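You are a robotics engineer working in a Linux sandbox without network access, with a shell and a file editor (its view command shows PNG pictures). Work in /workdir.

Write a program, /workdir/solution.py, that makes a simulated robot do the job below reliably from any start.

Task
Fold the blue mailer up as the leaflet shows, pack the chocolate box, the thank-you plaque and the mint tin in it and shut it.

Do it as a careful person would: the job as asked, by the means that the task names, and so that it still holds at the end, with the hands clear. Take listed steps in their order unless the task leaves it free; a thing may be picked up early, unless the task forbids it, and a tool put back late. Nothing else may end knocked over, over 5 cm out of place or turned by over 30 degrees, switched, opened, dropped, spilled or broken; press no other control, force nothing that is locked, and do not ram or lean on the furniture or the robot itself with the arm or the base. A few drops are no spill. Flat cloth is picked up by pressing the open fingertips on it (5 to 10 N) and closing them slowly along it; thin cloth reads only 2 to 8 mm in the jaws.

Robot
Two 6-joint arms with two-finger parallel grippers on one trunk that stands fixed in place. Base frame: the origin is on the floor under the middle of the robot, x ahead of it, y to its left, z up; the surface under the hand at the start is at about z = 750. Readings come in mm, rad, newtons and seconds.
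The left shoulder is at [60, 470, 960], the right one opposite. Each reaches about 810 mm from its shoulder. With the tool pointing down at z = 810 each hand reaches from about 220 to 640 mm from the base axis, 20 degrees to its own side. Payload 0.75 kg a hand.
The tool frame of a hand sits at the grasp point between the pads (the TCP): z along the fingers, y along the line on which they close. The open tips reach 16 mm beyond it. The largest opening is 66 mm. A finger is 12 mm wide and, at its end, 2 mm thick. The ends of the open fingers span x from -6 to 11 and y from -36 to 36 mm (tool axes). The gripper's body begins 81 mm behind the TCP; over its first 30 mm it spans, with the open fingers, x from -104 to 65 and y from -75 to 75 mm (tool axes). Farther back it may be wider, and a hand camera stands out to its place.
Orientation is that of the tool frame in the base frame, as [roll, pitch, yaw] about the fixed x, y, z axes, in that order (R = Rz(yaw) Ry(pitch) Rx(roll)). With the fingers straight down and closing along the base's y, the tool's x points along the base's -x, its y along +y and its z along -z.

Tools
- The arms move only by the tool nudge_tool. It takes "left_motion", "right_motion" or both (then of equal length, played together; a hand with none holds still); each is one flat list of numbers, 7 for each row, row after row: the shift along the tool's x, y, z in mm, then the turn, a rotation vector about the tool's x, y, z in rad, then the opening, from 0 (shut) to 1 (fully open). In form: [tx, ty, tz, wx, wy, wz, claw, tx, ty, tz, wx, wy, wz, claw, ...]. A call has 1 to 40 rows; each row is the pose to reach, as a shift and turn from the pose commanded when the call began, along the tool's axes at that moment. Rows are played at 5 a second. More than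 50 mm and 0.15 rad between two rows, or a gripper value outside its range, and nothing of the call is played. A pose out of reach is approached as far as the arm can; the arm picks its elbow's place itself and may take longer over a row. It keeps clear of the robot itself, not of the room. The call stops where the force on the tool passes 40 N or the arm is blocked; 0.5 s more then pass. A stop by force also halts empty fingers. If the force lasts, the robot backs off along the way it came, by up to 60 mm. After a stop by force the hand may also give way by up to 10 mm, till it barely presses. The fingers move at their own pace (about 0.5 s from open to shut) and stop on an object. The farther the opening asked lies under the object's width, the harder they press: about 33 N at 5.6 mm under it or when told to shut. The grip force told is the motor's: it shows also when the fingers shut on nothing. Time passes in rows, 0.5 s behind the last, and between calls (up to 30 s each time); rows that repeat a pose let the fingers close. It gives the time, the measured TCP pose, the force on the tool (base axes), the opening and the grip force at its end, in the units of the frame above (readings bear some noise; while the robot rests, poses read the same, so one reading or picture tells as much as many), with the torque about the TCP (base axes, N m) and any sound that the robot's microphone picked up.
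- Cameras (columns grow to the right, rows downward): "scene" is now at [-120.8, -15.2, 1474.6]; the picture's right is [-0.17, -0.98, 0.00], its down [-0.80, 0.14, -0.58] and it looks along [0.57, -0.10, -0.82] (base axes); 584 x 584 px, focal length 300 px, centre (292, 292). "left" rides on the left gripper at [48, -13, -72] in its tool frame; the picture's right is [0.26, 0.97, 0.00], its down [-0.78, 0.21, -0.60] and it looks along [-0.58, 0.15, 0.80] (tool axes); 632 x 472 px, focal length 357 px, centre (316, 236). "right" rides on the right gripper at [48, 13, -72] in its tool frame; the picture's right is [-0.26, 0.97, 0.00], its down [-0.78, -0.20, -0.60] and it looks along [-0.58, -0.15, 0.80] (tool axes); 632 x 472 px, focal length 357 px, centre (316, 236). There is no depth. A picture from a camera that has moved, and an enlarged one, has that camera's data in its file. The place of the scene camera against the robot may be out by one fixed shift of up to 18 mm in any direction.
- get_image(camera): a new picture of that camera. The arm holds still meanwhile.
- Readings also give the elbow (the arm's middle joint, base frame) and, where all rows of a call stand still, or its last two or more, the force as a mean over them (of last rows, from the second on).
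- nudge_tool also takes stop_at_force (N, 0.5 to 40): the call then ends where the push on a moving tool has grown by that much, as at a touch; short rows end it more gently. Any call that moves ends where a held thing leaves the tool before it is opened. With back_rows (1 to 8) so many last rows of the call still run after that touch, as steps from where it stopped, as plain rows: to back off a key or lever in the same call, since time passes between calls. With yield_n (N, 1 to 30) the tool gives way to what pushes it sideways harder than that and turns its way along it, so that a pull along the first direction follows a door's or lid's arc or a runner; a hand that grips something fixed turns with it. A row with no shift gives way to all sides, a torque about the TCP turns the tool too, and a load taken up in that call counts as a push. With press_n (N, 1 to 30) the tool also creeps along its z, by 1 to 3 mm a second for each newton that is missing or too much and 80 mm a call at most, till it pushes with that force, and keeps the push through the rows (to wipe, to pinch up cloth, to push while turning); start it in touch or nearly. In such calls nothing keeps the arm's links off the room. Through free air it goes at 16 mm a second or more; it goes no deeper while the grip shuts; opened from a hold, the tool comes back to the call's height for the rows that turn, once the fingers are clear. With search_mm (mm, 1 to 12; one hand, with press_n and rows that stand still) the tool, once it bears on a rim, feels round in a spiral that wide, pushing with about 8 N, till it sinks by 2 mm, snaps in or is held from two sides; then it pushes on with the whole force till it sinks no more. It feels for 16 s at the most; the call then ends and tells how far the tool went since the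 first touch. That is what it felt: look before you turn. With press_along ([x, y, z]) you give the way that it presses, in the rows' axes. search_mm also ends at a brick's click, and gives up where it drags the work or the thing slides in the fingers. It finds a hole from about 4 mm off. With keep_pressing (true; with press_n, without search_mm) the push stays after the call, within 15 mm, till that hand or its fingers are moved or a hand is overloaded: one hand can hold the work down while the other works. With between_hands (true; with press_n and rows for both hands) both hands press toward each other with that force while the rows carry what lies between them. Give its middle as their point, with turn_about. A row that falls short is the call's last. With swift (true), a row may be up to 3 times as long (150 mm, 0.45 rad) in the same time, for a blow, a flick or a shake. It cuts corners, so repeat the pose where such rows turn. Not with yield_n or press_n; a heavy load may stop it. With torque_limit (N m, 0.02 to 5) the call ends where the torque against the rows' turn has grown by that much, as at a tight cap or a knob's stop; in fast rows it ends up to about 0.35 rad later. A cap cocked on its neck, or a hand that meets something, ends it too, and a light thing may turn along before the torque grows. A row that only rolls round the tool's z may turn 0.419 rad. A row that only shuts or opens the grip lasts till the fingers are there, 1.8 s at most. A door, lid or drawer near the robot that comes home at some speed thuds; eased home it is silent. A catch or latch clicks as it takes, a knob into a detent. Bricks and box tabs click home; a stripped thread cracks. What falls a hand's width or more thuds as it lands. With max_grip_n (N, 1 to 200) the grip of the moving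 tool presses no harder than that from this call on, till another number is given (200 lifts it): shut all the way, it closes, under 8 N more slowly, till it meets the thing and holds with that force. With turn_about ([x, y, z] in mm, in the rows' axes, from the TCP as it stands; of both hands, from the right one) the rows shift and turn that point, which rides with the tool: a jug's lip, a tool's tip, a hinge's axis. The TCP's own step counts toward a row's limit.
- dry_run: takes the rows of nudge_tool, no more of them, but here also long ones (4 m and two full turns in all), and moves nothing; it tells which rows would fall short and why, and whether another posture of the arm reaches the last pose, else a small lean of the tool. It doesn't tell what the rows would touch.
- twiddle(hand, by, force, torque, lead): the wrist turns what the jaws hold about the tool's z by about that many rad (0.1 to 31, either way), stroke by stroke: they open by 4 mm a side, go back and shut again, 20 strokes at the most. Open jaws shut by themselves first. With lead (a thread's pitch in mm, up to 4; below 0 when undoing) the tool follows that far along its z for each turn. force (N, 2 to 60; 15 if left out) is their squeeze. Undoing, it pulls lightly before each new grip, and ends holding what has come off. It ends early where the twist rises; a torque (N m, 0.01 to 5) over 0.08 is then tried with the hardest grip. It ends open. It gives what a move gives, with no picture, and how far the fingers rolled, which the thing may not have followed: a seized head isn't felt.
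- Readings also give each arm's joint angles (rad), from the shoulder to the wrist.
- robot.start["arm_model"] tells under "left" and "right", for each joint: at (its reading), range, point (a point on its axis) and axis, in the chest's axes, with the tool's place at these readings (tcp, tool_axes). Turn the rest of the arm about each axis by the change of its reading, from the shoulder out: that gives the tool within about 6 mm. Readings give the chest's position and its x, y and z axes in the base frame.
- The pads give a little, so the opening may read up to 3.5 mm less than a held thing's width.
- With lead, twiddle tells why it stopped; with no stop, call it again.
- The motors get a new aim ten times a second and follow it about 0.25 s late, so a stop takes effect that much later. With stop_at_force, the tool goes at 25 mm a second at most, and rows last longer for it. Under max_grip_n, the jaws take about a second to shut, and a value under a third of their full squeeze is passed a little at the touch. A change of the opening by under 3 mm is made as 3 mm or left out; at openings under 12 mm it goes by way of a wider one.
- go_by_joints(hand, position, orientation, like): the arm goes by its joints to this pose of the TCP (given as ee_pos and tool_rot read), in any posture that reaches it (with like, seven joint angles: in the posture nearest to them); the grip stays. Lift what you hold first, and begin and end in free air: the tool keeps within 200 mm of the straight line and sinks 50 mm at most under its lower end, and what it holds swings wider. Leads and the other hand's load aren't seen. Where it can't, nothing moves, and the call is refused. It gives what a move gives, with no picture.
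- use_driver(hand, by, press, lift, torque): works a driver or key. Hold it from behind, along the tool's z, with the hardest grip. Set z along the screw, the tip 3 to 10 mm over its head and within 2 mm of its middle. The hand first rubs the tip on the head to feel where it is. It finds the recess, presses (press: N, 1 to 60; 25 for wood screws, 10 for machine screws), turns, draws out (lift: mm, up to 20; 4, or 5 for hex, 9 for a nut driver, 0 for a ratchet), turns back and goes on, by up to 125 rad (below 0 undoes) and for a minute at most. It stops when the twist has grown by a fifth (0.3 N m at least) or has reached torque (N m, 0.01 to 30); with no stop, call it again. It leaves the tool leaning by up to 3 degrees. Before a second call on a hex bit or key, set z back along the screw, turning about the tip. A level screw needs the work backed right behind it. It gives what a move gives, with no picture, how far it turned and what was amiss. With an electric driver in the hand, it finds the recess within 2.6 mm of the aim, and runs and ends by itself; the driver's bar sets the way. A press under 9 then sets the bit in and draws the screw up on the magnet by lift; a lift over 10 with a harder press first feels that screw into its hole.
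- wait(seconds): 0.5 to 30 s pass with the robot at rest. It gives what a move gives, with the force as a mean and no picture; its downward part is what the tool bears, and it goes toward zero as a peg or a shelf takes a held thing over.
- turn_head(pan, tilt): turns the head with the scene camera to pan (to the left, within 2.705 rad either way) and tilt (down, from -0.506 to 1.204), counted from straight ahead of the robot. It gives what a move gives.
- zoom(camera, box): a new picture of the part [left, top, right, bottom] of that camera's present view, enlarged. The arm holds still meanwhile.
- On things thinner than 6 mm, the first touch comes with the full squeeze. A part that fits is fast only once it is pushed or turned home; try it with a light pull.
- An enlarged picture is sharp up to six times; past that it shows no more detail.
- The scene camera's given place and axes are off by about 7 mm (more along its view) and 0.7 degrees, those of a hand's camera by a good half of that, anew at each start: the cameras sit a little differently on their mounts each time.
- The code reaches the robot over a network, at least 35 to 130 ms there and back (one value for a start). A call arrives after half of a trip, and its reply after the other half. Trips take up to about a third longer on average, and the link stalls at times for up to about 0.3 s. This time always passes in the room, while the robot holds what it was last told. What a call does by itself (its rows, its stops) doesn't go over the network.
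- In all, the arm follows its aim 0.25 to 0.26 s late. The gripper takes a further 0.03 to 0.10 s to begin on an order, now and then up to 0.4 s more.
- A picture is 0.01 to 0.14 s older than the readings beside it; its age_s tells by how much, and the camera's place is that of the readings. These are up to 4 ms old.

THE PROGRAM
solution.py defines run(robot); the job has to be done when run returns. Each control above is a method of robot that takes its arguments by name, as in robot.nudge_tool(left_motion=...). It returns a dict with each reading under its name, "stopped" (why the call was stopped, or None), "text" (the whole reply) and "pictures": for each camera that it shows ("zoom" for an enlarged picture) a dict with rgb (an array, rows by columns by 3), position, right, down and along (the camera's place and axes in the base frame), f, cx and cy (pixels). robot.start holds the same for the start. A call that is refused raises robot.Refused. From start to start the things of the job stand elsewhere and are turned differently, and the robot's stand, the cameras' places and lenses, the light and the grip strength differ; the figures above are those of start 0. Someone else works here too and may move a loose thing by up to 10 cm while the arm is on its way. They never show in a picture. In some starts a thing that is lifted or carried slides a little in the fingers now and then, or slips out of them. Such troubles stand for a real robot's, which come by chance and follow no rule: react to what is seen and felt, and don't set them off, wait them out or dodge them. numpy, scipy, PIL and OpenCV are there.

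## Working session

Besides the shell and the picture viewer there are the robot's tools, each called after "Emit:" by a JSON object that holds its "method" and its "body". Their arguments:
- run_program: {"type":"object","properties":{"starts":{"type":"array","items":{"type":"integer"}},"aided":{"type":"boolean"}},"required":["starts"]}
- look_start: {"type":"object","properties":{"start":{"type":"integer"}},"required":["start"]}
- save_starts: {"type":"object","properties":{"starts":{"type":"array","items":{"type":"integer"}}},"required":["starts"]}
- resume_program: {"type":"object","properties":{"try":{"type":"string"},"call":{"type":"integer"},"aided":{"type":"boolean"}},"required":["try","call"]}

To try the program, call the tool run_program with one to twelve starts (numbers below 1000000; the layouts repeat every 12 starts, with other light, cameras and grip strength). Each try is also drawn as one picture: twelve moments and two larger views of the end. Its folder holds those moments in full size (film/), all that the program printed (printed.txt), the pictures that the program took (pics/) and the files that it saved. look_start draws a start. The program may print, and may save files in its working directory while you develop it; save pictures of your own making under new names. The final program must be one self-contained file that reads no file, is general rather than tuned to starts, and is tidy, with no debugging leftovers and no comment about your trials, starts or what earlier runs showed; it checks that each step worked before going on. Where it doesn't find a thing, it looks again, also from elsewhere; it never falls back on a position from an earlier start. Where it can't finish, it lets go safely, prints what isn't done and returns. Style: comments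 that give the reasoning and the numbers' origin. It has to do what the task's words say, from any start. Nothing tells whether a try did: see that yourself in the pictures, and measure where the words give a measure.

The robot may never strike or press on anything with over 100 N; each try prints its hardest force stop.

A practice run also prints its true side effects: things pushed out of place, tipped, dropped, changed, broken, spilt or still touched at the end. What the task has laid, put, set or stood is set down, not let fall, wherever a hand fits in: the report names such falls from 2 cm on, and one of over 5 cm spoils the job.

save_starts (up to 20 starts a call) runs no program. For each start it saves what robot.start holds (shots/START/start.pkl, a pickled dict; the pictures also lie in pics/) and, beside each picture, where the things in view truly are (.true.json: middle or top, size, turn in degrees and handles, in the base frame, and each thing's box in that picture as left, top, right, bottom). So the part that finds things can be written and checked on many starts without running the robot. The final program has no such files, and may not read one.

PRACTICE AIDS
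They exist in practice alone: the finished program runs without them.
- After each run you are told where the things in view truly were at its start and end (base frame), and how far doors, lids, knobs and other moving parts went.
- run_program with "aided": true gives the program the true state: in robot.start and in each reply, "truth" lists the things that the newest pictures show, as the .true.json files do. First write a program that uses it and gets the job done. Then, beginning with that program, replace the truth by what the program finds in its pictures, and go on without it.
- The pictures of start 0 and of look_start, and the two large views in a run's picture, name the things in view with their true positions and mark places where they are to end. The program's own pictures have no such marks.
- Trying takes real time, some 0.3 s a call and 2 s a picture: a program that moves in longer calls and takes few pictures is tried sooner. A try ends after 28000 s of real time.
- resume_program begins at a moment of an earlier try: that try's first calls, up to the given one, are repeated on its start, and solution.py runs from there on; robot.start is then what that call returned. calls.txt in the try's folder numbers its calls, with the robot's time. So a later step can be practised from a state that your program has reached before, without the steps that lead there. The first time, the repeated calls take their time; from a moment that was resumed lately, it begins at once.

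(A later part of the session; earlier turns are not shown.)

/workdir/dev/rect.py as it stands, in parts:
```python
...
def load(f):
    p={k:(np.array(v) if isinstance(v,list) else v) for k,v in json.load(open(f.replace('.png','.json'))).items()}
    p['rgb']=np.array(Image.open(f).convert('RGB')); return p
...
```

```bash
cd /workdir; cat dev/mot1.py; cat dev/mk.py
```

```text
import cv2
TIP=np.array([3.6,0,15.4]); TABLE=750.
LAG=np.radians([0.1,0.7,0.5,0.25,0.2,0.15]); SAG=np.radians([0,0.7,0.25,0,0.15,0])
KP=np.array([50,265,227,14,45,10.4])
def proj(p,X):
    d=np.asarray(X)-p['position']; z=d@p['along']
    return np.stack([p['cx']+p['f']*(d@p['right'])/z, p['cy']+p['f']*(d@p['down'])/z],-1)
def aim(direction,xhint):
    z=unit(direction); x=unit(np.asarray(xhint,float)-z*(z@xhint)); return np.c_[x,np.cross(z,x),z]
def tool(h,az,tilt,roll=0):
    """fingers lean by tilt from straight down, pointing toward azimuth az; roll 0: rail level, hand camera underneath"""
    return Rz(az)@Ry(-tilt)@DOWN@Rz(roll)
class Dev:
    def __init__(s, robot, state=None):
        s.r = robot; s.last = robot.start; s.log=[]; s.n=0
        s.cmd = {h: (np.array(robot.start[h+'_ee_pos']), rpy(robot.start[h+'_tool_rot'])) for h in HANDS}
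        s.claw = {h: robot.start[h+'_width']/66 for h in HANDS}
        s.off={'left':np.radians([-1.09,-0.31,0.58,2.97,0.67,-1.64]),'right':np.radians([1.77,0.34,-0.35,-6.45,-0.26,1.83])}
        s.shift={'left':np.array([5.5,-1.8,-0.9]),'right':np.array([-3.2,6.3,-1.])}
        s.qw={h:joints(s.last,h) for h in HANDS}; s.dir={h:np.zeros(6) for h in HANDS}
        s.tip={h:TIP.copy() for h in HANDS}; s.fing={h:0 for h in HANDS}; s.c=np.zeros(3); s.Rb=np.eye(3); s.bias={h:np.zeros(6) for h in HANDS}; s.F={h:np.zeros(3) for h in HANDS}
        if state: s.__dict__.update(pickle.loads(state))
    def state(s): return pickle.dumps({k:getattr(s,k) for k in ('cmd','claw','qw','dir','c','Rb','n','off','shift','bias','F','fing')})
    def call(s,name,**kw):
        r=getattr(s.r,name)(**kw); s.n+=1
        if 'left_ee_pos' in r: s.last=r
        return r
    def note(s,**kw): s.log.append(dict(n=s.n,state=s.state(),r={k:v for k,v in s.last.items() if k not in('text','pictures')},**kw))
    def box(s,c,yaw): s.c=np.array([c[0],c[1],TABLE]); s.Rb=Rz(yaw)
    def qread(s,h): return ik(h,np.array(s.last[h+'_ee_pos']),rpy(s.last[h+'_tool_rot']),joints(s.last,h))
    def toff(s,h,c=None): return TIP+[0,s.fing[h]*33*(s.claw[h] if c is None else c),0]
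    def tip_of(s,h,q,c=None):
        P,R=fk(h,q+s.off[h]); return s.Rb.T@(P+s.shift[h]+R@s.toff(h,c)-s.c), s.Rb.T@R
    def at(s,h): return s.tip_of(h,s.qread(h))
    def want(s,h): return s.tip_of(h,s.qw[h])
    def solve(s,h,T,R,near,c=None):
        R=s.Rb@R; q=ik(h,s.c+s.Rb@np.asarray(T,float)-R@s.toff(h,c)-s.shift[h],R,near+s.off[h])
        if q is None or not within(q-s.off[h],0.02): raise RuntimeError(f'{h} cannot reach {np.round(T)} {q}')
        return q-s.off[h]
    def sync(s,h,T,R):
        q=s.solve(h,T,R,s.qw[h]); P,Rr=fk(h,q)
        like=q*(np.array([-1,1,1,-1,1,-1]) if h=='left' else 1)
        s.call('go_by_joints',hand=h,position=[float(x) for x in P],orientation=[float(x) for x in Rot.from_matrix(Rr).as_euler('xyz')],like=[float(x) for x in np.insert(like,2,0)])
        s.dir[h]=np.sign(q-s.qw[h]); s.qw[h]=q; s.cmd[h]=(P,Rr); s.note(kind='sync')
    def run(s,kw={},**ways):
        """ways: hand -> list of (tip, R, claw, rows); rows may be None"""
        paths={}
        for h,way in ways.items():
            T0,R0=s.want(h); q=s.qw[h]; path=[]; F0=s.F[h]; c0=s.claw[h]
            for T,R,c,*n in way:
                if len(T)==6:
                    q=T; path.append((q,c,np.zeros(3))); T0,R0=s.tip_of(h,q,c); F0=np.zeros(3); c0=c; continue
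                T=np.array(T,float); R=R0 if R is None else R; w=rotvec(R0.T@R)
                F=np.array(n[1],float) if len(n)>1 else np.zeros(3)
                n=n[0] if n and n[0] else max(1,int(np.ceil(np.linalg.norm(T-T0)/30)),int(np.ceil(np.linalg.norm(w)/0.11)))
                for i in range(1,n+1):
                    ci=c0+(c-c0)*i/n; q=s.solve(h,T0+(T-T0)*i/n,R0@rotmat(w*i/n),q,ci); path.append((q,ci,F0+(F-F0)*i/n))
                T0,R0,F0,c0=T,R,F,c
            paths[h]=path
        n=max(len(p) for p in paths.values()); aims={}
        for h,p in paths.items():
            aims[h]=[(*s.cmd[h],s.claw[h])]
            for q,c,F in list(p)+[p[-1]]*(n-len(p)):
                s.dir[h]=np.clip(s.dir[h]+(q-s.qw[h])/np.radians(0.15),-1,1); s.qw[h]=q
                P,R,ax,pt=chain(h,q); s.F[h]=F
                aims[h].append((*fk(h,q-SAG+LAG*s.dir[h]+s.bias[h]+np.cross(ax,P+R@s.toff(h,c)-pt)@(s.Rb@F)/1000/KP),c))
        fine={h:[] for h in paths}
        for i in range(n):
            k=max(int(max(np.linalg.norm(a[i+1][0]-a[i][0])/48,np.linalg.norm(rotvec(a[i][1].T@a[i+1][1]))/0.145))+1 for a in aims.values())
            for h,a in aims.items():
                (P0,R0,c0),(P1,R1,c1)=a[i:i+2]
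                fine[h]+=[(P0+(P1-P0)*j/k,R0@rotmat(rotvec(R0.T@R1)*j/k),c0+(c1-c0)*j/k) for j in range(1,k+1)]
        for i in range(0,len(fine[h]),40):
            args={}
            for h,p in fine.items():
                p0,R0=s.cmd[h]; rows=[]
                for P,R,c in p[i:i+40]: rows+=list(R0.T@(P-p0))+list(rotvec(R0.T@R))+[min(max(c,0),1)]
                args[h+'_motion']=[float(x) for x in rows]; s.cmd[h]=(P,R); s.claw[h]=c
            s.call('nudge_tool',**args,**kw); s.note(kind='move',hands=list(paths))
            extra=[l for l in s.last['text'].split('\n') if 'sound' in l or 'hear' in l or 'click' in l]
            if extra: print(s.n,extra)
            for k in s.last:
                if 'out of reach' in k: raise RuntimeError(k+s.last[k])
            if s.last['stopped']: 
                print('STOPPED',s.last['stopped'])
                for h in paths: s.cmd[h]=(np.array(s.last[h+'_ee_pos']),rpy(s.last[h+'_tool_rot'])); s.qw[h]=s.qread(h); s.dir[h]*=0; s.bias[h]*=0; s.F[h]=np.zeros(3)
                s.note(kind='stop')
                if not kw: raise RuntimeError('stopped')
                break
        return s.last
    def posture(s,h,T,R,c,flip=False):
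        Rw=s.Rb@R; q1=ik(h,s.c+s.Rb@np.asarray(T,float)-Rw@s.toff(h,c)-s.shift[h],Rw)
        if flip: q1=q1+[0,0,0,np.pi,-2*q1[4],np.pi]
        q1=q1-s.off[h]; q1[[3,5]]=(q1[[3,5]]+np.pi)%(2*np.pi)-np.pi
        if not within(q1,0.02): raise RuntimeError(f'{h} posture {q1}')
        return q1
    def jrows(s,h,q0,q1,c):
        for n in range(1,200):
            qs=[q0+(q1-q0)*i/n for i in range(n+1)]; path=[fk(h,q) for q in qs]
            if np.abs(q1-q0).max()/n<0.2 and all(np.linalg.norm(a[0]-b[0])<35 and np.linalg.norm(rotvec(a[1].T@b[1]))<0.12 for a,b in zip(path,path[1:])): break
        return [(q,None,c) for q in qs[1:]]
    def jway(s,h,T,R,c,flip=False):
        q0=s.qw[h]; q1=s.posture(h,T,R,c,flip)
        if q0[4]*q1[4]<0:
            m=q0+(q1-q0)*q0[4]/(q0[4]-q1[4]); e=np.array([0,0,0,0,0.2*np.sign(q0[4]),0])
            s.run(**{h:s.jrows(h,q0,m+e,c)}); s.hop(h,m-e); q0=m-e
        return s.jrows(h,q0,q1,c)
    def hop(s,h,q):
        P,Rr=fk(h,q); like=q*(np.array([-1,1,1,-1,1,-1]) if h=='left' else 1); t=s.last['time_s']
        s.call('go_by_joints',hand=h,position=[float(x) for x in P],orientation=[float(x) for x in Rot.from_matrix(Rr).as_euler('xyz')],like=[float(x) for x in np.insert(like,2,0)])
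        s.dir[h]=np.clip(s.dir[h]+(q-s.qw[h])/np.radians(0.15),-1,1); s.qw[h]=q; s.cmd[h]=(P,Rr); s.bias[h]=np.zeros(6); s.note(kind='sync')
        print(s.n,'hop',h,round(s.last['time_s']-t,1),np.degrees(joints(s.last,h)-q).round(1))
    def learn(s,*hands,gain=0.5):
        for h in hands or HANDS: s.bias[h]=s.bias[h]+gain*np.array([.5,1,1,1,1,1])*(s.qw[h]-s.qread(h))
        s.note(kind='learn')
    def qs(s):
        for h in HANDS: print(h,s.last[h+'_joint angles'],'bias',np.degrees(s.bias[h]).round(2))
    def pic(s,cam,box=None):
        r=s.call('get_image',camera=cam) if box is None else s.call('zoom',camera=cam,box=[float(b) for b in box])
        p=r['pictures'][cam if box is None else 'zoom']
        if cam=='scene' and box is None: s.scene=p
        s.note(kind='pic',cam=cam,pic=p,truth=r.get('truth')); s.truth=r.get('truth') or []
        return p
    def view(s,at=(0,0,30),half=200,tag=''):
        if not hasattr(s,'scene'): s.pic('scene')
        X=s.c+s.Rb@np.array(at,float); q=proj(s.scene,X); w=half*s.scene['f']/((X-s.scene['position'])@s.scene['along'])
        s.pic('scene',[q[0]-w,q[1]-w,q[0]+w,q[1]+w]); ang(s,'view',None,[])
    def angles(s,tag=''):
        short=lambda n:''.join(w[0] for w in n.split()[2:]) if 'lid' not in n else n[12:].replace('left ','l').replace('right ','r').replace('lid wing','wing')
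        out=[f"{short(t['name'])}={t['now']:.0f}" for t in sorted(s.truth,key=lambda t:t['name']) if 'now' in t]
        b=[f"box {t['centre']} {t['yaw']+90} tilt {t['tilt']}" for t in s.truth if t['name']=='blue mailer']
        print(f'[{s.n}]',tag,*b,*out)
    def show(s,tag='',hands=HANDS):
        for h in hands:
            T,R=s.at(h); Tw,Rw=s.want(h)
            print(f'[{s.n}]',tag,h[0],'tip',T.round(1),'err',(T-Tw).round(1),'rot',np.degrees(rotvec(R@Rw.T)).round(1),'F',(s.Rb.T@s.last[h+'_contact_force']).round(1),'w',s.last[h+'_width'])
def run(robot):
    np.set_printoptions(suppress=True,linewidth=200)
    D=Dev(robot,STATE)
    try: main(D)
    except Exception as e:
        import traceback; print('ERROR',repr(e)[:200],[(f.name,f.lineno) for f in traceback.extract_tb(e.__traceback__)][:5])
    finally:
        pickle.dump(D.log,open('log.pkl','wb'))
def short(n): return ''.join(w[0] for w in n.split()[2:]) if 'lid' not in n else n[12:].replace('left ','l').replace('right ','r').replace('lid wing','wing')
SEEN={}
def ang(D,tag='',cam='left',hands=('left',)):
    if cam: D.pic(cam)
    new={short(t['name']):round(t['now']) for t in sorted(D.truth,key=lambda t:t['name']) if 'now' in t}
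    txt=' '.join(f'{k}={v}' for k,v in new.items() if SEEN.get(k,0)!=v); SEEN.update(new)
    print(D.n,tag,txt,*[(t['centre'],t['yaw']+90,t['tilt']) for t in D.truth if t['name']=='blue mailer'], *[D.at(h)[0].round(1) for h in hands])
def locate(D):
    """box pose from the true pivots"""
    M={'left outer wall':(0,98.1),'right outer wall':(0,-98.1),'front wall':(-56.5,0),'back wall':(56.5,0)}
    D.pic('scene'); A=[];B=[];yaws=[]
    for t in D.truth:
        k=t['name'][12:]
        if k in M: A.append(M[k]);B.append(t['pivot'][:2])
        if t['name']=='blue mailer': A.append((0,0));B.append(t['centre'][:2])
        if k in ('left outer wall','right outer wall'): yaws.append(np.arctan(t['axis'][1]/t['axis'][0]))
    A=np.array(A,float);B=np.array(B,float); a=A-A.mean(0); b=B-B.mean(0)
    yaw=np.arctan2((a[:,0]*b[:,1]-a[:,1]*b[:,0]).sum(),(a*b).sum()) if len(A)>1 else 0
    if yaws: yaw=(yaw+np.mean(yaws))/2
    c=B.mean(0)-rz(yaw)[:2,:2]@A.mean(0); D.box(c,np.degrees(yaw)); D.note(kind='locate')
    print(D.n,'box',c.round(1),round(np.degrees(yaw),1),' '.join(f"{short(t['name'])}={t['now']:.0f}" for t in sorted(D.truth,key=lambda t:t['name']) if 'now' in t and abs(t['now'])>0.9))
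def pad(h,opening=66): return np.array([3.6,SIDE[h]*opening/2,15.4])
def here(D,h,dz=0,claw=None):
    T,R=D.want(h); return (T+[0,0,dz],R,D.claw[h] if claw is None else claw)
def setdown(D,**spots):
    """spots: hand -> (xy, R, claw, z, force)"""
    D.run(**{h:[([*p[0],p[3]+14],p[1],p[2])] for h,p in spots.items()}); D.learn(*spots)
    D.run(**{h:[([*p[0],p[3]],p[1],p[2],3,[0,0,-p[4]])] for h,p in spots.items()})
def scene_ang(D,tag='',hands=HANDS): ang(D,tag,'scene',hands)
def hold(D,h,xy,R,claw,force=16):
    D.fing[h]=0
    D.run(**{h:[([*xy,110],R,claw),([*xy,17],R,claw)]}); D.learn(h)
    D.run(**{h:[([*xy,3],R,claw,3,[0,0,-force])]})
def follow(D,h):
    """the box goes with the holding fingertips"""
    T,R=D.at(h); T0,R0=D.held; d=(T-T0)*[1,1,0]; a=rotvec(R@R0.T)[2]
    print(D.n,'follow',d.round(1),round(np.degrees(a),1))
def ear(D,h,end,first=False,z=32,tilt=62,wait=3,look=False):
    s=SIDE[h]; R=tool(h,-90*s,tilt); D.fing[h]=-end*s
    P=lambda n,v,dz=0:[end*(56.5-n),s*v,z+dz]
    F=lambda n,v:[-end*n,-s*v,0]
    if first: D.run(**{h:D.jway(h,P(-55,175,60),R,0,flip=True)})
    D.run(**{h:[(P(-55,175,15),R,0),(P(-55,165),R,0)]}); D.learn(h)
    D.run(**{h:[(P(-55,132),R,0),(P(0,132),R,0,4,F(1,0)),(P(16,126),R,0.3,2,F(1,0.5))]})
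    if look: D.show('peg',[h]); scene_ang(D,'',[])
    D.run(**{h:[(P(24,112),R,0.7,2,F(0.5,1.5)),(P(26,95),R,0.85,2,F(0,2)),(P(24,80),R,0.85,2,F(0,2)),(P(20,66),R,0.6,2,F(0,2)),(P(14,58),R,0.4,2,F(0,1))]})
    if look: D.show('peg',[h]); D.view([0,s*60,50],170)
    D.run(**{h:[(P(3,58),R,0.07,3)]}); D.call('wait',seconds=wait); D.show('pinch',[h])
    if look: D.view([0,s*60,50],170)
    D.run(**{h:[(P(30,62),R,0.8,3),(P(48,75),R,1,2),(P(48,165),R,1)]}); scene_ang(D,'ear',[h])
def side_up(D,h,U=0,skip=False):
    s=SIDE[h]; D.fing[h]=s; RT=lambda t:tool(h,-90*s,t,-90*s)
    def arc(piv,a,r,t,Fr=0,Ft=0,n=1,off=0.4,c=1):
        a=np.radians(a); e=np.array([0,s*np.cos(a),np.sin(a)]); k=np.array([0,-s*np.sin(a),np.cos(a)])
        return (np.array([U,s*piv,1.4])+r*e-off*k,RT(t),c,n,-Fr*e+Ft*k)
    if not skip:
        D.run(**{h:D.jway(h,[U,s*259,70],RT(20),1)})
        setdown(D,**{h:((U,s*259),RT(20),1,0.6,1)}); D.show('down',[h])
        D.run(**{h:[arc(176.7,0,74.8,20,5,-1,4)]}); D.show('poke',[h])
    D.run(**{h:[arc(176.7,a,74.8,20,5,1.2) for a in (3,6,9,12,16,20,25,30,35,40,45,50)]}); ang(D,'up',h,[h])
    D.run(**{h:[arc(176.7,46,92,20,n=2),arc(176.7,9,92,45,n=4),([U,s*258,8],RT(58),1),([U,s*216,6],RT(58),1,3)]}); ang(D,'under',h,[h])
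    D.run(**{h:[arc(98.1,a,np.interp(a,[0,60,98],[117,104,96]),np.interp(a,[10,90],[58,80]),0,1,2 if a<30 else 1,1.4) for a in (10,20,30,40,50,60,70,80,88)]}); scene_ang(D,'raised',[h])
def side_roll(D,h,U=0,look=True):
    s=SIDE[h]; D.fing[h]=s; RT=lambda t:Ry(-np.interp(t,[0,55],[18,0]))@tool(h,-90*s,t,-90*s)
    at=lambda z,t,w,n=2,F=(0,0),v=100.5:([U,s*v,z],RT(t),w/66,n,[0,-s*F[0],-F[1]])
    D.run(**{h:[at(75,80,66,F=(1,0)),at(57,80,66,F=(2,0)),at(56,76,42,F=(2,0))]}); scene_ang(D,'',[h])
    for t,F in ((62,(4,1.5)),(48,(3.5,3)),(34,(2,4)),(20,(0.5,4))):
        D.run(**{h:[at(56,t,42,3,F)]}); scene_ang(D,f't{t}',[h])
    D.view([0,s*80,60],150)
    D.run(**{h:[at(52,8,38,3,(0,3)),at(44,0,34,3,(0,2))]}); scene_ang(D,'t0',[h])
    D.run(**{h:[at(34,0,22,4,(0,1))]}); scene_ang(D,'w22',[h])
    D.run(**{h:[at(33,0,6,3)]}); D.call('wait',seconds=1); D.show('shut',[h]); D.view([0,s*80,60],150)
import sys,pickle,glob
exp=sys.argv[1]; state=None
if len(sys.argv)>2:
    d=glob.glob(f'/workdir/runs/{int(sys.argv[2]):03d}_*')[0]; log=pickle.load(open(d+'/log.pkl','rb')); n=int(sys.argv[3])
    e=[e for e in log if e['n']==n][-1]; state=e['state']; print(d,n,e['kind'])
open('/workdir/solution.py','w').write(open('/workdir/dev/kin.py').read()+open('/workdir/dev/mot1.py').read()+f'STATE={state!r}\n'+open(exp).read())
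```

```bash
cd /workdir; cat dev/kin.py; cat dev/vis0.py; cat dev/col.py; ls runs/030_start2 runs/030_start2/pics | head -60; ls shots/2
```

```text
import numpy as np, pickle, json
from scipy.spatial.transform import Rotation as Rot

def rpy(r): return Rot.from_euler('xyz', r).as_matrix()
def rx(a): c,s=np.cos(a),np.sin(a); return np.array([[1,0,0],[0,c,-s],[0,s,c]])
def ry(a): c,s=np.cos(a),np.sin(a); return np.array([[c,0,s],[0,1,0],[-s,0,c]])
def rz(a): c,s=np.cos(a),np.sin(a); return np.array([[c,-s,0],[s,c,0],[0,0,1]])
def Rz(a): return rz(np.radians(a))
def Ry(a): return ry(np.radians(a))
def Rx(a): return rx(np.radians(a))
def unit(v): v=np.asarray(v,float); return v/np.linalg.norm(v)
def rotvec(R): return Rot.from_matrix(R).as_rotvec()
def rotmat(w): return Rot.from_rotvec(w).as_matrix()
DOWN = np.array([[-1.,0,0],[0,1,0],[0,0,-1]])
HANDS=('left','right')
SIDE={'left':1,'right':-1}
UPPER=np.array([59.55,0,300.]); FORE=300.; HAND=199.7
Q_LO=np.array([-3.054,-1.815,0.035,-3.054,-1.832,-3.054]); Q_HI=np.array([3.054,1.221,3.106,3.054,2.199,3.054])
FLANGE=np.array([[0,0,1.],[0,1,0],[-1,0,0]])
def shoulder(h): return np.array([60.,470.*SIDE[h],960.])
def joints(r,h):
    """read joint angles, all counted as on the right arm"""
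    q=np.array(r[h+'_joint angles'])[[0,1,3,4,5,6]]
    return q*np.array([-1,1,1,-1,1,-1]) if h=='left' else q
def chain(h,q):
    S=shoulder(h); R1=rz(q[0]); R2=R1@ry(q[1]); E=S+R2@UPPER
    R3=R2@ry(q[2]-np.pi/2); W=E+R3[:,0]*FORE; R4=R3@rx(q[3]); R5=R4@ry(q[4]); R6=R5@rx(q[5])
    P=W+R6[:,0]*HAND
    axes=np.array([[0,0,1.],R1[:,1],R1[:,1],R3[:,0],R4[:,1],R5[:,0]]); pts=np.array([S,S,E,W,W,W])
    return P,R6@FLANGE,axes,pts
def fk(h,q): return chain(h,q)[:2]
def jac(h,q):
    P,R,a,p=chain(h,q); return np.r_[np.cross(a,P-p).T,a.T]
def ik(h,P,R,near=None):
    S=shoulder(h); W=np.asarray(P)-R[:,2]*HAND-S
    q1=np.arctan2(W[1],W[0]); r=np.hypot(W[0],W[1]); d=np.linalg.norm(W); L=np.linalg.norm(UPPER)
    if d>L+FORE-0.01 or d<30: return None
    b=np.arctan2(UPPER[0],UPPER[2])
    up=np.arctan2(r,W[2])-np.arccos((L*L+d*d-FORE**2)/(2*L*d))
    q2=up-b; q3=np.pi-np.arccos((L*L+FORE**2-d*d)/(2*L*FORE))+b
    M=(rz(q1)@ry(q2+q3-np.pi/2)).T@R@FLANGE.T
    q5=np.arccos(np.clip(M[0,0],-1,1)); q4=np.arctan2(M[1,0],-M[2,0]); q6=np.arctan2(M[0,1],M[0,2])
    q=np.array([q1,q2,q3,q4,q5,q6])
    if near is not None:
        alt=q+[0,0,0,np.pi,-2*q5,np.pi]
        c=[]
        for k in (q,alt):
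            k=k.copy(); k[[3,5]]=near[[3,5]]+(k[[3,5]]-near[[3,5]]+np.pi)%(2*np.pi)-np.pi; c.append(k)
        q=min(c,key=lambda k:np.abs(k-near).sum())
    return q
def within(q,m=0.03): return q is not None and (q>Q_LO+m).all() and (q<Q_HI-m).all()
from scipy import ndimage as ndi
from scipy.optimize import least_squares
HALF=[(-130.5,11),(-130.5,94.9),(-128.5,94.9),(-127,121),(-113.5,146.5),(-63,146.5),(-59.3,143),None,
 (-57.5,146.5),(-57.5,173.3),(-53.5,173.3),(-50.7,251.5),None,(-17,251.5),(17,251.5),None,(50.7,251.5),(53.5,173.3),(57.5,173.3),(57.5,146.5),None,
 (59.3,143),(63,146.5),(113.5,146.5),(127,121),(128.5,100),None,(134,100),(137.5,111),(146,124),(160,138),(178.5,152),(209.5,152),(231.5,87.2),(238.5,87.2),(238.5,82),(284,82),(295,79),(304,70.5),(307,59),(307,0)]
def outline(half=HALF,step=4):
    P=[];N=[];I=[]
    for s in (1,-1):
        pts=[(-130.5,11)]+list(half)
        for k,(a,b) in enumerate(zip(half,half[1:])):
            if a is None or b is None: continue
            a=np.array(a,float);b=np.array(b,float);L=np.linalg.norm(b-a)
            if L<6: continue
            t=(b-a)/L; n=np.array([-t[1],t[0]])
            for f in np.linspace(2,L-2,max(1,int(L/step))):
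                P.append((a+t*f)*[1,s]);N.append(n*[1,s]);I.append(k)
    return np.array(P),np.array(N),np.array(I)
def blueness(rgb):
    f=cv2.GaussianBlur(rgb.astype(np.float32),(0,0),0.7)
    return (f[...,2]-f[...,0])/(f[...,2]+f[...,0]+12), f
def sample(im,q): return ndi.map_coordinates(im,[q[...,1]-0.5,q[...,0]-0.5],order=1,mode='nearest')
def cam_of(p): return p['position'].copy(),np.c_[p['right'],p['down'],p['along']]
def with_cam(p,C,R):
    q=dict(p); q.update(position=C,right=R[:,0],down=R[:,1],along=R[:,2]); return q
def edge_search(p,B,F,X,Xn,reach):
    """blue inside, table outside"""
    q=proj(p,X); n=proj(p,X+Xn*0.5)-q
    t=proj(p,X+np.cross(Xn,[0,0,1.])*0.5)-q; t/=np.linalg.norm(t,axis=1)[:,None]
    n=n-t*(n*t).sum(1)[:,None]; n/=np.linalg.norm(n,axis=1)[:,None]
    s=np.arange(-reach-3,reach+3.01,0.5); Q=q[:,None]+n[:,None]*s[None,:,None]
    b=sample(B,Q); r=sample(F[...,0],Q)
    score=b[:,:-12]-b[:,12:]; 
    g=r[:,7:-5]-r[:,5:-7]
    ok=(score>0.17)&(b[:,12:]<0.12)&(r[:,12:]>r[:,:-12]*1.3)&(r[:,12:]>30)
    val=np.where(ok,g/(r[:,12:]+5),0)*(1-0.3*np.abs(s[6:-6])/reach); k=val.argmax(1); i=np.arange(len(k))
    kk=np.clip(k,1,g.shape[1]-2); a,b_,c=g[i,kk-1],g[i,kk],g[i,kk+1]
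    sub=np.clip(0.5*(a-c)/np.where(np.abs(a-2*b_+c)<1e-6,1,a-2*b_+c),-1,1)
    d=s[6:-6][kk]+0.5*sub
    H,W=B.shape; e=q+n*d[:,None]
    good=(val[i,k]>0.05)&(e[:,0]>4)&(e[:,0]<W-4)&(e[:,1]>4)&(e[:,1]<H-4)&((X-p['position'])@p['along']>20)
    return e,n,good
def fit_cam(p,c,Rb,top=752.6,half=HALF,reaches=(40,25,12,6,3,3)):
    B,F=blueness(p['rgb']); P,N,I=outline(half)
    X=np.c_[P,P[:,0]*0]@Rb.T+[c[0],c[1],top]; Xn=np.c_[N,N[:,0]*0]@Rb.T
    C,R=cam_of(p)
    for reach in reaches:
        pp=with_cam(p,C,R); Y=X.copy(); Y[((C-X)*Xn).sum(1)>0,2]=750.
        e,n,g=edge_search(pp,B,F,Y,Xn,reach)
        def res(x):
            r=((proj(with_cam(p,C+x[:3],rotmat(x[3:]*0.01)@R),Y[g])-e[g])*n[g]).sum(1)
            return np.r_[r,x[:3]*(0.3 if reach>15 else 0.001)]
        s=least_squares(res,np.zeros(6),loss='cauchy',f_scale=max(0.5,reach/5))
        C=C+s.x[:3]; R=rotmat(s.x[3:]*0.01)@R
    return C,R,dict(res=s.fun[:-3],I=I[g],P=P[g],N=N[g],Y=Y,e=e[g],cov=np.linalg.inv(s.jac.T@s.jac)*0.1,n=n[g],Yg=Y[g],Xn=Xn[g])
exec(open('/workdir/dev/kin.py').read())
from scipy.spatial import ConvexHull, cKDTree
import cv2
np.set_printoptions(suppress=True,linewidth=200)
TIP=np.array([3.6,0,15.4])
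def tool(h,az,tilt,roll=0): return Rz(az)@Ry(-tilt)@DOWN@Rz(roll)
def surf(V,step=4):
    V=np.array(V,float); out=[]
    for a,b,c in V[ConvexHull(V).simplices]:
        n=int(max(np.linalg.norm(a-b),np.linalg.norm(a-c),np.linalg.norm(b-c))/step)+1
        i,j=np.meshgrid(range(n+1),range(n+1)); k=i+j<=n
        out.append(a+np.outer(i[k],b-a)/n+np.outer(j[k],c-a)/n)
    P=np.concatenate(out); return P[np.unique(np.round(P/(step*0.7)),axis=0,return_index=True)[1]]
def boxv(x,y,z): return [(a,b,c) for a in x for b in y for c in z]
FING=surf(boxv((-1.4,8.6),(0,2),(15.4,))+boxv((-21,21.5),(4,23.5),(-33,))+boxv((-27,27),(5.7,25.5),(-50,))+boxv((-19,19),(5,26),(-72,)),3)
FIX={'rail':surf(boxv((-19,19),(-75,75),(-72,-97))),'body':surf(boxv((-32,32),(-36,36),(-97,-215)),6),
 'bracket':np.r_[surf(boxv((-108,-65),(-22,22),(-135,-93))),surf(boxv((-65,-30),(-14,14),(-135,-105)))]}
CAM=surf(boxv((41,59),(-9,9),(-91,-73)))
def gripper(h,T,R,claw,fing=0):
    P=np.array(T,float)-R@(TIP+[0,fing*33*claw,0]); parts=dict(FIX,cam=CAM+[0,-13*SIDE[h],0])
    parts['f+']=FING+[0,33*claw,0]; parts['f-']=(FING+[0,33*claw,0])*[1,-1,1]
    return {k:v@R.T+P for k,v in parts.items()},P
def qof(h,T,R,claw,fing=0,c=(385,-20),flip=False):
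    P=np.array(T,float)-R@(TIP+[0,fing*33*claw,0])+[c[0],c[1],750]; q=ik(h,P,R)
    if q is not None and flip: q=q+[0,0,0,np.pi,-2*q[4],np.pi]; q[[3,5]]=(q[[3,5]]+np.pi)%(2*np.pi)-np.pi
    return q
def fill(poly,step=3):
    poly=np.array(poly,float); lo,hi=poly.min(0),poly.max(0)
    g=np.stack(np.meshgrid(np.arange(lo[0],hi[0],step),np.arange(lo[1],hi[1],step)),-1).reshape(-1,2); g=g[[cv2.pointPolygonTest(poly.astype(np.float32),(float(a),float(b)),False)>=0 for a,b in g]]
    e=np.concatenate([np.linspace(a,b,int(np.linalg.norm(a-b)/step)+2) for a,b in zip(poly,np.roll(poly,-1,0))])
    g=np.r_[g,e]; return np.c_[g,g[:,0]*0]
rect=lambda u0,u1,v0,v1:[(u0,v0),(u1,v0),(u1,v1),(u0,v1)]
EAR=[(59.3,94.9),(59.3,146.5),(113.5,146.5),(127,121),(128.5,94.9)]
PAN={'fw':(None,(-56.5,0),(0,1),rect(-130.5,-56.5,-94.9,94.9)),'bw':(None,(56.5,0),(0,-1),rect(56.5,131.4,-94.9,94.9)),
 'lid':('bw',(131.4,0),(0,-1),rect(131.4,238.5,-87.2,87.2)),'tf':('lid',(238.5,0),(0,-1),[(238.5,82),(284,82),(300,75),(307,59),(307,-59),(300,-75),(284,-82),(238.5,-82)])}
for n,s in (('l',1),('r',-1)):
    m=lambda P,a=1:[(a*u,s*v) for u,v in P]
    PAN[n+'be']=('bw',(0,s*94.9),(s,0),m(EAR)); PAN[n+'fe']=('fw',(0,s*94.9),(s,0),m(EAR,-1))
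    PAN[n+'wing']=('lid',(0,s*87.2),(s,0),m([(132,87.2),(134,100),(137.5,111),(146,124),(160,138),(178.5,152),(209.5,152),(231.5,87.2)]))
    PAN[n+'ow']=(None,(0,s*98.1),(s,0),m(rect(-57.5,57.5,98.1,173.3))); PAN[n+'wt']=(n+'ow',(0,s*173.3),(s,0),m(rect(-57.5,57.5,173.3,180.1)))
    PAN[n+'iw']=(n+'wt',(0,s*180.1),(s,0),m([(-53.5,180.1),(53.5,180.1),(50.7,251.5),(-50.7,251.5)]))
PTS={k:fill(v[3]) for k,v in PAN.items()}
def frames(A):
    F={None:(np.eye(3),np.array([0,0,1.4]))}
    for k,(par,p,ax,_) in PAN.items():
        R0,t0=F[par]; Q=rotmat(np.radians(A.get(k,0))*np.array([*ax,0.])); p=np.array([*p,0.]); F[k]=(R0@Q,t0+R0@(p-Q@p))
    return F
def panels(A,only=None):
    F=frames(A); return {k:PTS[k]@F[k][0].T+F[k][1] for k in PAN if (k in only if only else abs((PTS[k]@F[k][0].T+F[k][1])[:,2]).max()>6)}
def dist(A,B,limit=25,skip=()):
    out=[]
    for b,Q in B.items():
        t=None
        for a,P in A.items():
            if (a,b) in skip or ((P.min(0)-Q.max(0)>limit)|(Q.min(0)-P.max(0)>limit)).any(): continue
            t=t or cKDTree(Q); d=t.query(P,distance_upper_bound=limit)[0].min()
            if d<limit: out.append((round(d,1),a,b))
    return sorted(out)
def room(G,c=(385,-20),limit=20):
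    out=[]
    for k,P in G.items():
        if k[0]!='f' and P[:,2].min()<limit: out.append((round(P[:,2].min(),1),k,'table'))
        x=P[:,0]+c[0]-168; z=P[:,2]-83; d=np.where((x<0)&(z<0),np.maximum(x,z),np.hypot(np.maximum(x,0),np.maximum(z,0))).min()
        if d<limit: out.append((round(d,1),k,'deck'))
    return sorted(out)
def fmt(L): return ' '.join(f'{a}/{b}={d:.0f}' for d,a,b in L)
runs/030_start2:
calls.txt
film
film.png
log.pkl
pics
printed.txt
solution.py

runs/030_start2/pics:
153_left.json
153_left.png
155_left.json
155_left.png
158_scene.json
158_scene.png
160_scene.json
160_scene.png
162_scene.json
162_scene.png
164_scene.json
164_scene.png
166_scene.json
166_scene.png
168_scene.json
168_scene.png
169_zoom.json
169_zoom.png
171_scene.json
171_scene.png
pics
start.pkl
```

```bash
cd /workdir; python3 -c "
import json,glob
f=sorted(glob.glob('shots/2/pics/*scene*.true.json'))[0]
for t in json.load(open(f)) if isinstance(json.load(open(f)),list) else json.load(open(f)).get('things',[]): print(t)
"; ls runs/002_start2/pics runs/003_start2/pics pics | head -40
```

```text
{'name': 'blue mailer', 'centre': [346.0, -65.0, 751.0], 'size': [196.0, 113.0, 3.0], 'yaw': -74.0, 'tilt': 0, 'foot_top_z': [750.0, 753.0], 'box': [281, 322, 353, 367]}
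{'name': 'chocolate box', 'centre': [434.0, 375.0, 758.0], 'size': [110.0, 50.0, 17.0], 'yaw': -63.0, 'tilt': 0, 'foot_top_z': [750.0, 767.0], 'box': [162, 304, 200, 328]}
{'name': 'blue mailer inside', 'top': [350.0, -64.0, 753.0], 'size': [152.0, 86.0], 'yaw': -74.0}
{'name': 'thank-you plaque', 'centre': [287.0, -351.0, 758.0], 'size': [90.0, 52.0, 16.0], 'yaw': -83.0, 'tilt': 0, 'foot_top_z': [750.0, 766.0], 'box': [397, 351, 436, 372]}
{'name': 'mint tin', 'centre': [449.0, -361.0, 758.0], 'size': [70.0, 45.0, 16.0], 'yaw': -79.0, 'tilt': 0, 'foot_top_z': [750.0, 766.0], 'box': [392, 309, 419, 325]}
{'name': 'blue mailer left outer wall', 'centre': [309.0, 66.0, 751.0], 'moves': 'turns', 'axis': [0.96, 0.27, 0.0], 'pivot': [319.0, 29.0, 751.0], 'now': -0.0, 'shut_open': [90.0, 0.0], 'box': [256, 334, 289, 373]}
{'name': 'blue mailer left back ear', 'centre': [402.0, 76.0, 751.0], 'handles': [[393.0, 93.0, 751.0]], 'moves': 'turns', 'axis': [0.96, 0.27, 0.0], 'pivot': [411.0, 52.0, 751.0], 'now': 0.0, 'shut_open': [90.0, 0.0], 'box': [262, 316, 281, 337]}
{'name': 'blue mailer right inner wall', 'centre': [405.0, -274.0, 751.0], 'handles': [[413.0, -302.0, 751.0]], 'moves': 'turns', 'axis': [-0.96, -0.27, 0.0], 'pivot': [395.0, -238.0, 751.0], 'now': 0.0, 'shut_open': [90.0, 0.0], 'box': [363, 314, 399, 345]}
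{'name': 'blue mailer left wall top', 'centre': [297.0, 105.0, 751.0], 'moves': 'turns', 'axis': [0.96, 0.27, 0.0], 'pivot': [298.0, 102.0, 751.0], 'now': 0.0, 'shut_open': [90.0, 0.0], 'box': [255, 340, 263, 373]}
{'name': 'blue mailer back wall', 'centre': [436.0, -39.0, 751.0], 'moves': 'turns', 'axis': [0.27, -0.96, 0.0], 'pivot': [400.0, -50.0, 751.0], 'now': -0.0, 'shut_open': [90.0, 0.0], 'box': [277, 305, 339, 334]}
{'name': 'blue mailer right wall top', 'centre': [394.0, -235.0, 751.0], 'moves': 'turns', 'axis': [-0.96, -0.27, 0.0], 'pivot': [393.0, -232.0, 751.0], 'now': 0.0, 'shut_open': [90.0, 0.0], 'box': [362, 318, 378, 345]}
{'name': 'blue mailer left inner wall', 'centre': [286.0, 144.0, 751.0], 'handles': [[278.0, 172.0, 751.0]], 'moves': 'turns', 'axis': [0.96, 0.27, 0.0], 'pivot': [296.0, 108.0, 751.0], 'now': 0.0, 'shut_open': [90.0, 0.0], 'box': [230, 341, 261, 378]}
{'name': 'blue mailer left front ear', 'centre': [224.0, 25.0, 751.0], 'handles': [[222.0, 45.0, 751.0]], 'moves': 'turns', 'axis': [0.96, 0.27, 0.0], 'pivot': [229.0, 0.0, 751.0], 'now': -0.0, 'shut_open': [90.0, 0.0], 'box': [273, 367, 295, 383]}
{'name': 'blue mailer left lid wing', 'centre': [493.0, 96.0, 751.0], 'handles': [[495.0, 128.0, 751.0]], 'moves': 'turns', 'axis': [0.96, 0.27, 0.0], 'pivot': [500.0, 69.0, 751.0], 'now': 0.0, 'shut_open': [90.0, 0.0], 'box': [255, 293, 279, 315]}
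{'name': 'blue mailer front wall', 'centre': [256.0, -91.0, 751.0], 'moves': 'turns', 'axis': [-0.27, 0.96, 0.0], 'pivot': [291.0, -81.0, 751.0], 'now': -0.0, 'shut_open': [90.0, 0.0], 'box': [290, 352, 363, 384]}
{'name': 'blue mailer right outer wall', 'centre': [383.0, -196.0, 751.0], 'moves': 'turns', 'axis': [-0.96, -0.27, 0.0], 'pivot': [373.0, -160.0, 751.0], 'now': -0.0, 'shut_open': [90.0, 0.0], 'box': [340, 317, 377, 352]}
pics:

runs/002_start2/pics:
000_left.json
000_left.png
000_right.json
000_right.png
000_scene.json
000_scene.png
003_scene.json
003_scene.png
004_zoom.json
004_zoom.png
006_left.json
006_left.png
008_left.json
008_left.png
011_left.json
011_left.png
013_left.json
013_left.png

runs/003_start2/pics:
000_left.json
000_left.png
000_right.json
000_right.png
000_scene.json
000_scene.png
003_zoom.json
003_zoom.png
006_scene.json
006_scene.png
007_zoom.json
007_zoom.png
008_zoom.json
008_zoom.png
009_zoom.json
009_zoom.png
010_zoom.json
```

View /workdir/runs/002_start2/pics/004_zoom.png

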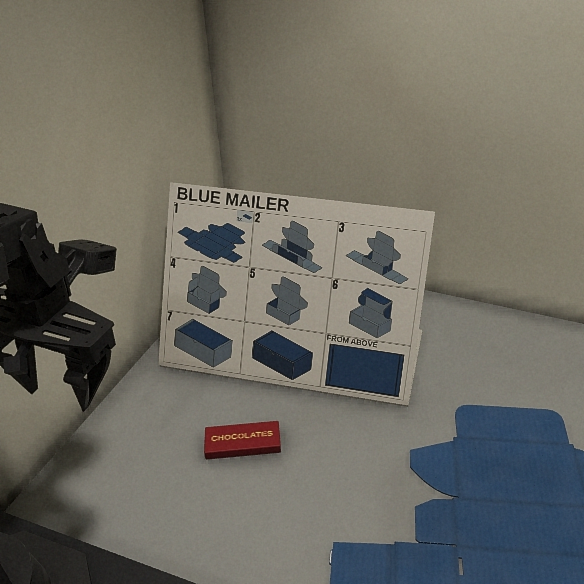

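View /workdir/runs/030_start2/pics/169_zoom.png

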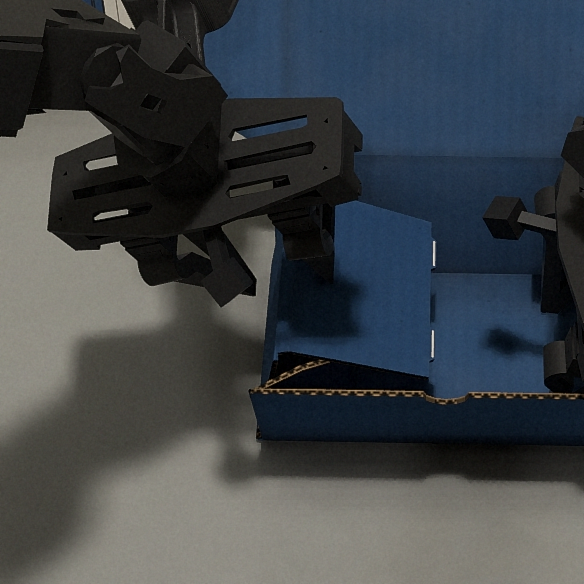

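```bash
cd /workdir; cat runs/030_start2/printed.txt; sed -n '/^def main/,$p' runs/030_start2/solution.py; cat runs/028_start2/printed.txt; ls runs/003_start2/pics
```

```text
117 up bw=76 fw=78 lbe=100 lfe=99 liw=42 lwing=1 lwt=11 rfe=-23 ([386.0, -21.0, 751.0], -1.0, 0) [  0.  224.3  59.5]
119 under liw=16 lwt=0 rbe=-1 ([386.0, -21.0, 751.0], -1.0, 0) [  1.  217.4   2.3]
121 raised liw=23 low=83 lwt=5 ([387.0, -21.0, 751.0], -1.0, 0) [  1.6 104.   96.5]
123  lbe=102 lfe=104 low=93 lwt=6 ([387.0, -21.0, 751.0], -1.0, 0) [-0.9 97.9 54.5]
125 t62 bw=75 lbe=127 lfe=136 liw=29 low=97 lwt=12 ([387.0, -21.0, 751.0], -1.0, 0) [-1.3 98.3 53.6]
127 t48 bw=72 fw=76 lbe=141 lfe=150 liw=35 low=101 lwt=17 ([387.0, -21.0, 751.0], -1.0, 0) [-0.1 99.4 56. ]
129 t34 bw=70 fw=75 lbe=136 liw=36 lwt=50 ([387.0, -21.0, 751.0], -1.0, 0) [  1.2 100.9  55.4]
131 t20 fw=76 lbe=133 liw=35 lwt=64 ([387.0, -21.0, 751.0], -1.0, 0) [ 0.6 98.6 57.7]
132 view  ([387.0, -21.0, 751.0], -1.0, 0)
134 t0 fw=75 lbe=134 lfe=154 liw=40 low=102 lwt=61 ([387.0, -21.0, 751.0], -1.0, 0) [ 0.8 85.8 67.8]
STOPPED stopped in row 4 (left hand): the force on the tool passed its limit at 45 N (the readings are from after the stop); the commanded pose is now the measured one
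ERROR RuntimeError('stopped') [('run', 191), ('main', 271), ('side_roll', 266), ('run', 139)]
def main(D):
    side_up(D,'left',skip=True)
    side_roll(D,'left')
    D.run(left=[([0,104,33],None,0.5,2),([0,104,110],None,0.5)]); D.view([0,80,60],150)
left [0.202, 0.452, 0.0, 2.04, -1.665, -1.066, 0.707] bias [-0.01 -0.09 -0.07 -0.25  0.04  0.13]
right [0.695, 0.244, 0.0, 1.798, 0.307, 0.972, 2.176] bias [-0.02 -0.04 -0.48  0.04  0.31  0.07]
109 hold bw=76 fw=78 lwing=1 rbe=-1 rfe=-23 rwing=19 ([386.0, -21.0, 751.0], -1.0, 0) [ -1.6 221.  109.5] [ -6.4 -59.5   3.6]
111 hop left 1.2 [-0.   0.3  0.2  0.1  0.1 -0.2]
[114] down l tip [ -1.3 259.1   0.4] err [-1.3  0.1 -0.2] rot [-0.   0.3  0.3] F [-0.9  0.8 12.1] w 65.7
[115] poke l tip [ -0.1 251.7   0.8] err [-0.1  0.2 -0.2] rot [-0.6  0.4  1.3] F [-4.9 12.7  8.8] w 66.0
117 up bw=76 fw=78 lbe=100 lfe=99 liw=57 lwing=1 lwt=11 rfe=-23 ([386.0, -21.0, 751.0], -1.0, 0) [ -0.1 207.4  69.7]
119 under bw=76 fw=78 lbe=100 lfe=99 liw=24 lwt=-1 rbe=-1 rfe=-23 ([386.0, -21.0, 751.0], -1.0, 0) [  1.1 207.9   2.8]
[120] raised l tip [ 1.3 90.6 99.1] err [ 1.3 -0.1 -2.3] rot [0.3 0.  0.4] F [-6.1  4.4  4.7] w 65.4
[120] raised r tip [ -5.8 -59.1   3.7] err [-2.8 -4.1  0.7] rot [-1.3 -0.1  0.9] F [-4.3 -4.6 29.2] w 66.0
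[121]  box [387.0, -21.0, 751.0] -1.0 tilt 0 bw=76 fw=78 lbe=100 lfe=99 liw=40 lwing=1 low=86 lwt=7 rbe=-1 rfe=-23 row=0
[122] t30 l tip [-2.2 96.2 50. ] err [-2.2 -3.8 -0. ] rot [-0.9  0.2  0.5] F [-3.6  6.2  2.7] w 66.0
[123]  box [387.0, -21.0, 751.0] -1.0 tilt 0 bw=75 fw=77 lbe=106 lfe=112 liw=74 low=94 lwt=13 rbe=-1 rfe=-23 row=0 rwt=0
[124] t0 l tip [-2.4 92.3 48.5] err [-2.4 -7.7 13.5] rot [-1.  -0.8 -0.5] F [-7.7  5.  26.7] w 50.5
[125]  box [387.0, -21.0, 751.0] -1.0 tilt 0 bw=74 fw=76 lbe=103 lfe=105 liw=120 low=94 lwt=4 rbe=-1 rfe=-23 row=0 rwt=0
[126]  l tip [ 2.1 94.7 42.6] err [ 2.1 -5.3  9.6] rot [-1.5 -0.8 -0. ] F [ 2.7 -5.8  9. ] w 29.8
[127]  box [387.0, -21.0, 751.0] -1.0 tilt 0 bw=74 fw=76 lbe=90 lfe=90 liw=125 low=90 lwt=24 rbe=-1 rfe=-23 row=0 rwt=0
[129] shut l tip [ 1.9 89.9 42.6] err [  1.9 -10.1   9.6] rot [-2.  -1.  -0.4] F [  7.  -11.4   4.9] w 23.6
[130]  box [387.0, -21.0, 751.0] -1.0 tilt 0 bw=74 fw=76 lbe=89 lfe=90 liw=117 low=90 lwt=39 rbe=-1 rfe=-23 row=0 rwt=0
[132]  box [387.0, -21.0, 751.0] -1.0 tilt 0 bw=74 fw=76 lbe=89 lfe=89 liw=76 low=65 lwt=18 rbe=-1 rfe=-23 row=0 rwt=0
133 box [387.4 -21. ] -1.0 bw=74 fw=76 lbe=89 lfe=89 liw=76 low=65 lwt=18 rbe=-1 rfe=-23
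000_left.json
000_left.png
000_right.json
000_right.png
000_scene.json
000_scene.png
003_zoom.json
003_zoom.png
006_scene.json
006_scene.png
007_zoom.json
007_zoom.png
008_zoom.json
008_zoom.png
009_zoom.json
009_zoom.png
010_zoom.json
010_zoom.png
011_zoom.json
011_zoom.png
013_left.json
013_left.png
015_left.json
015_left.png
018_left.json
018_left.png
019_zoom.json
019_zoom.png
020_zoom.json
020_zoom.png
```

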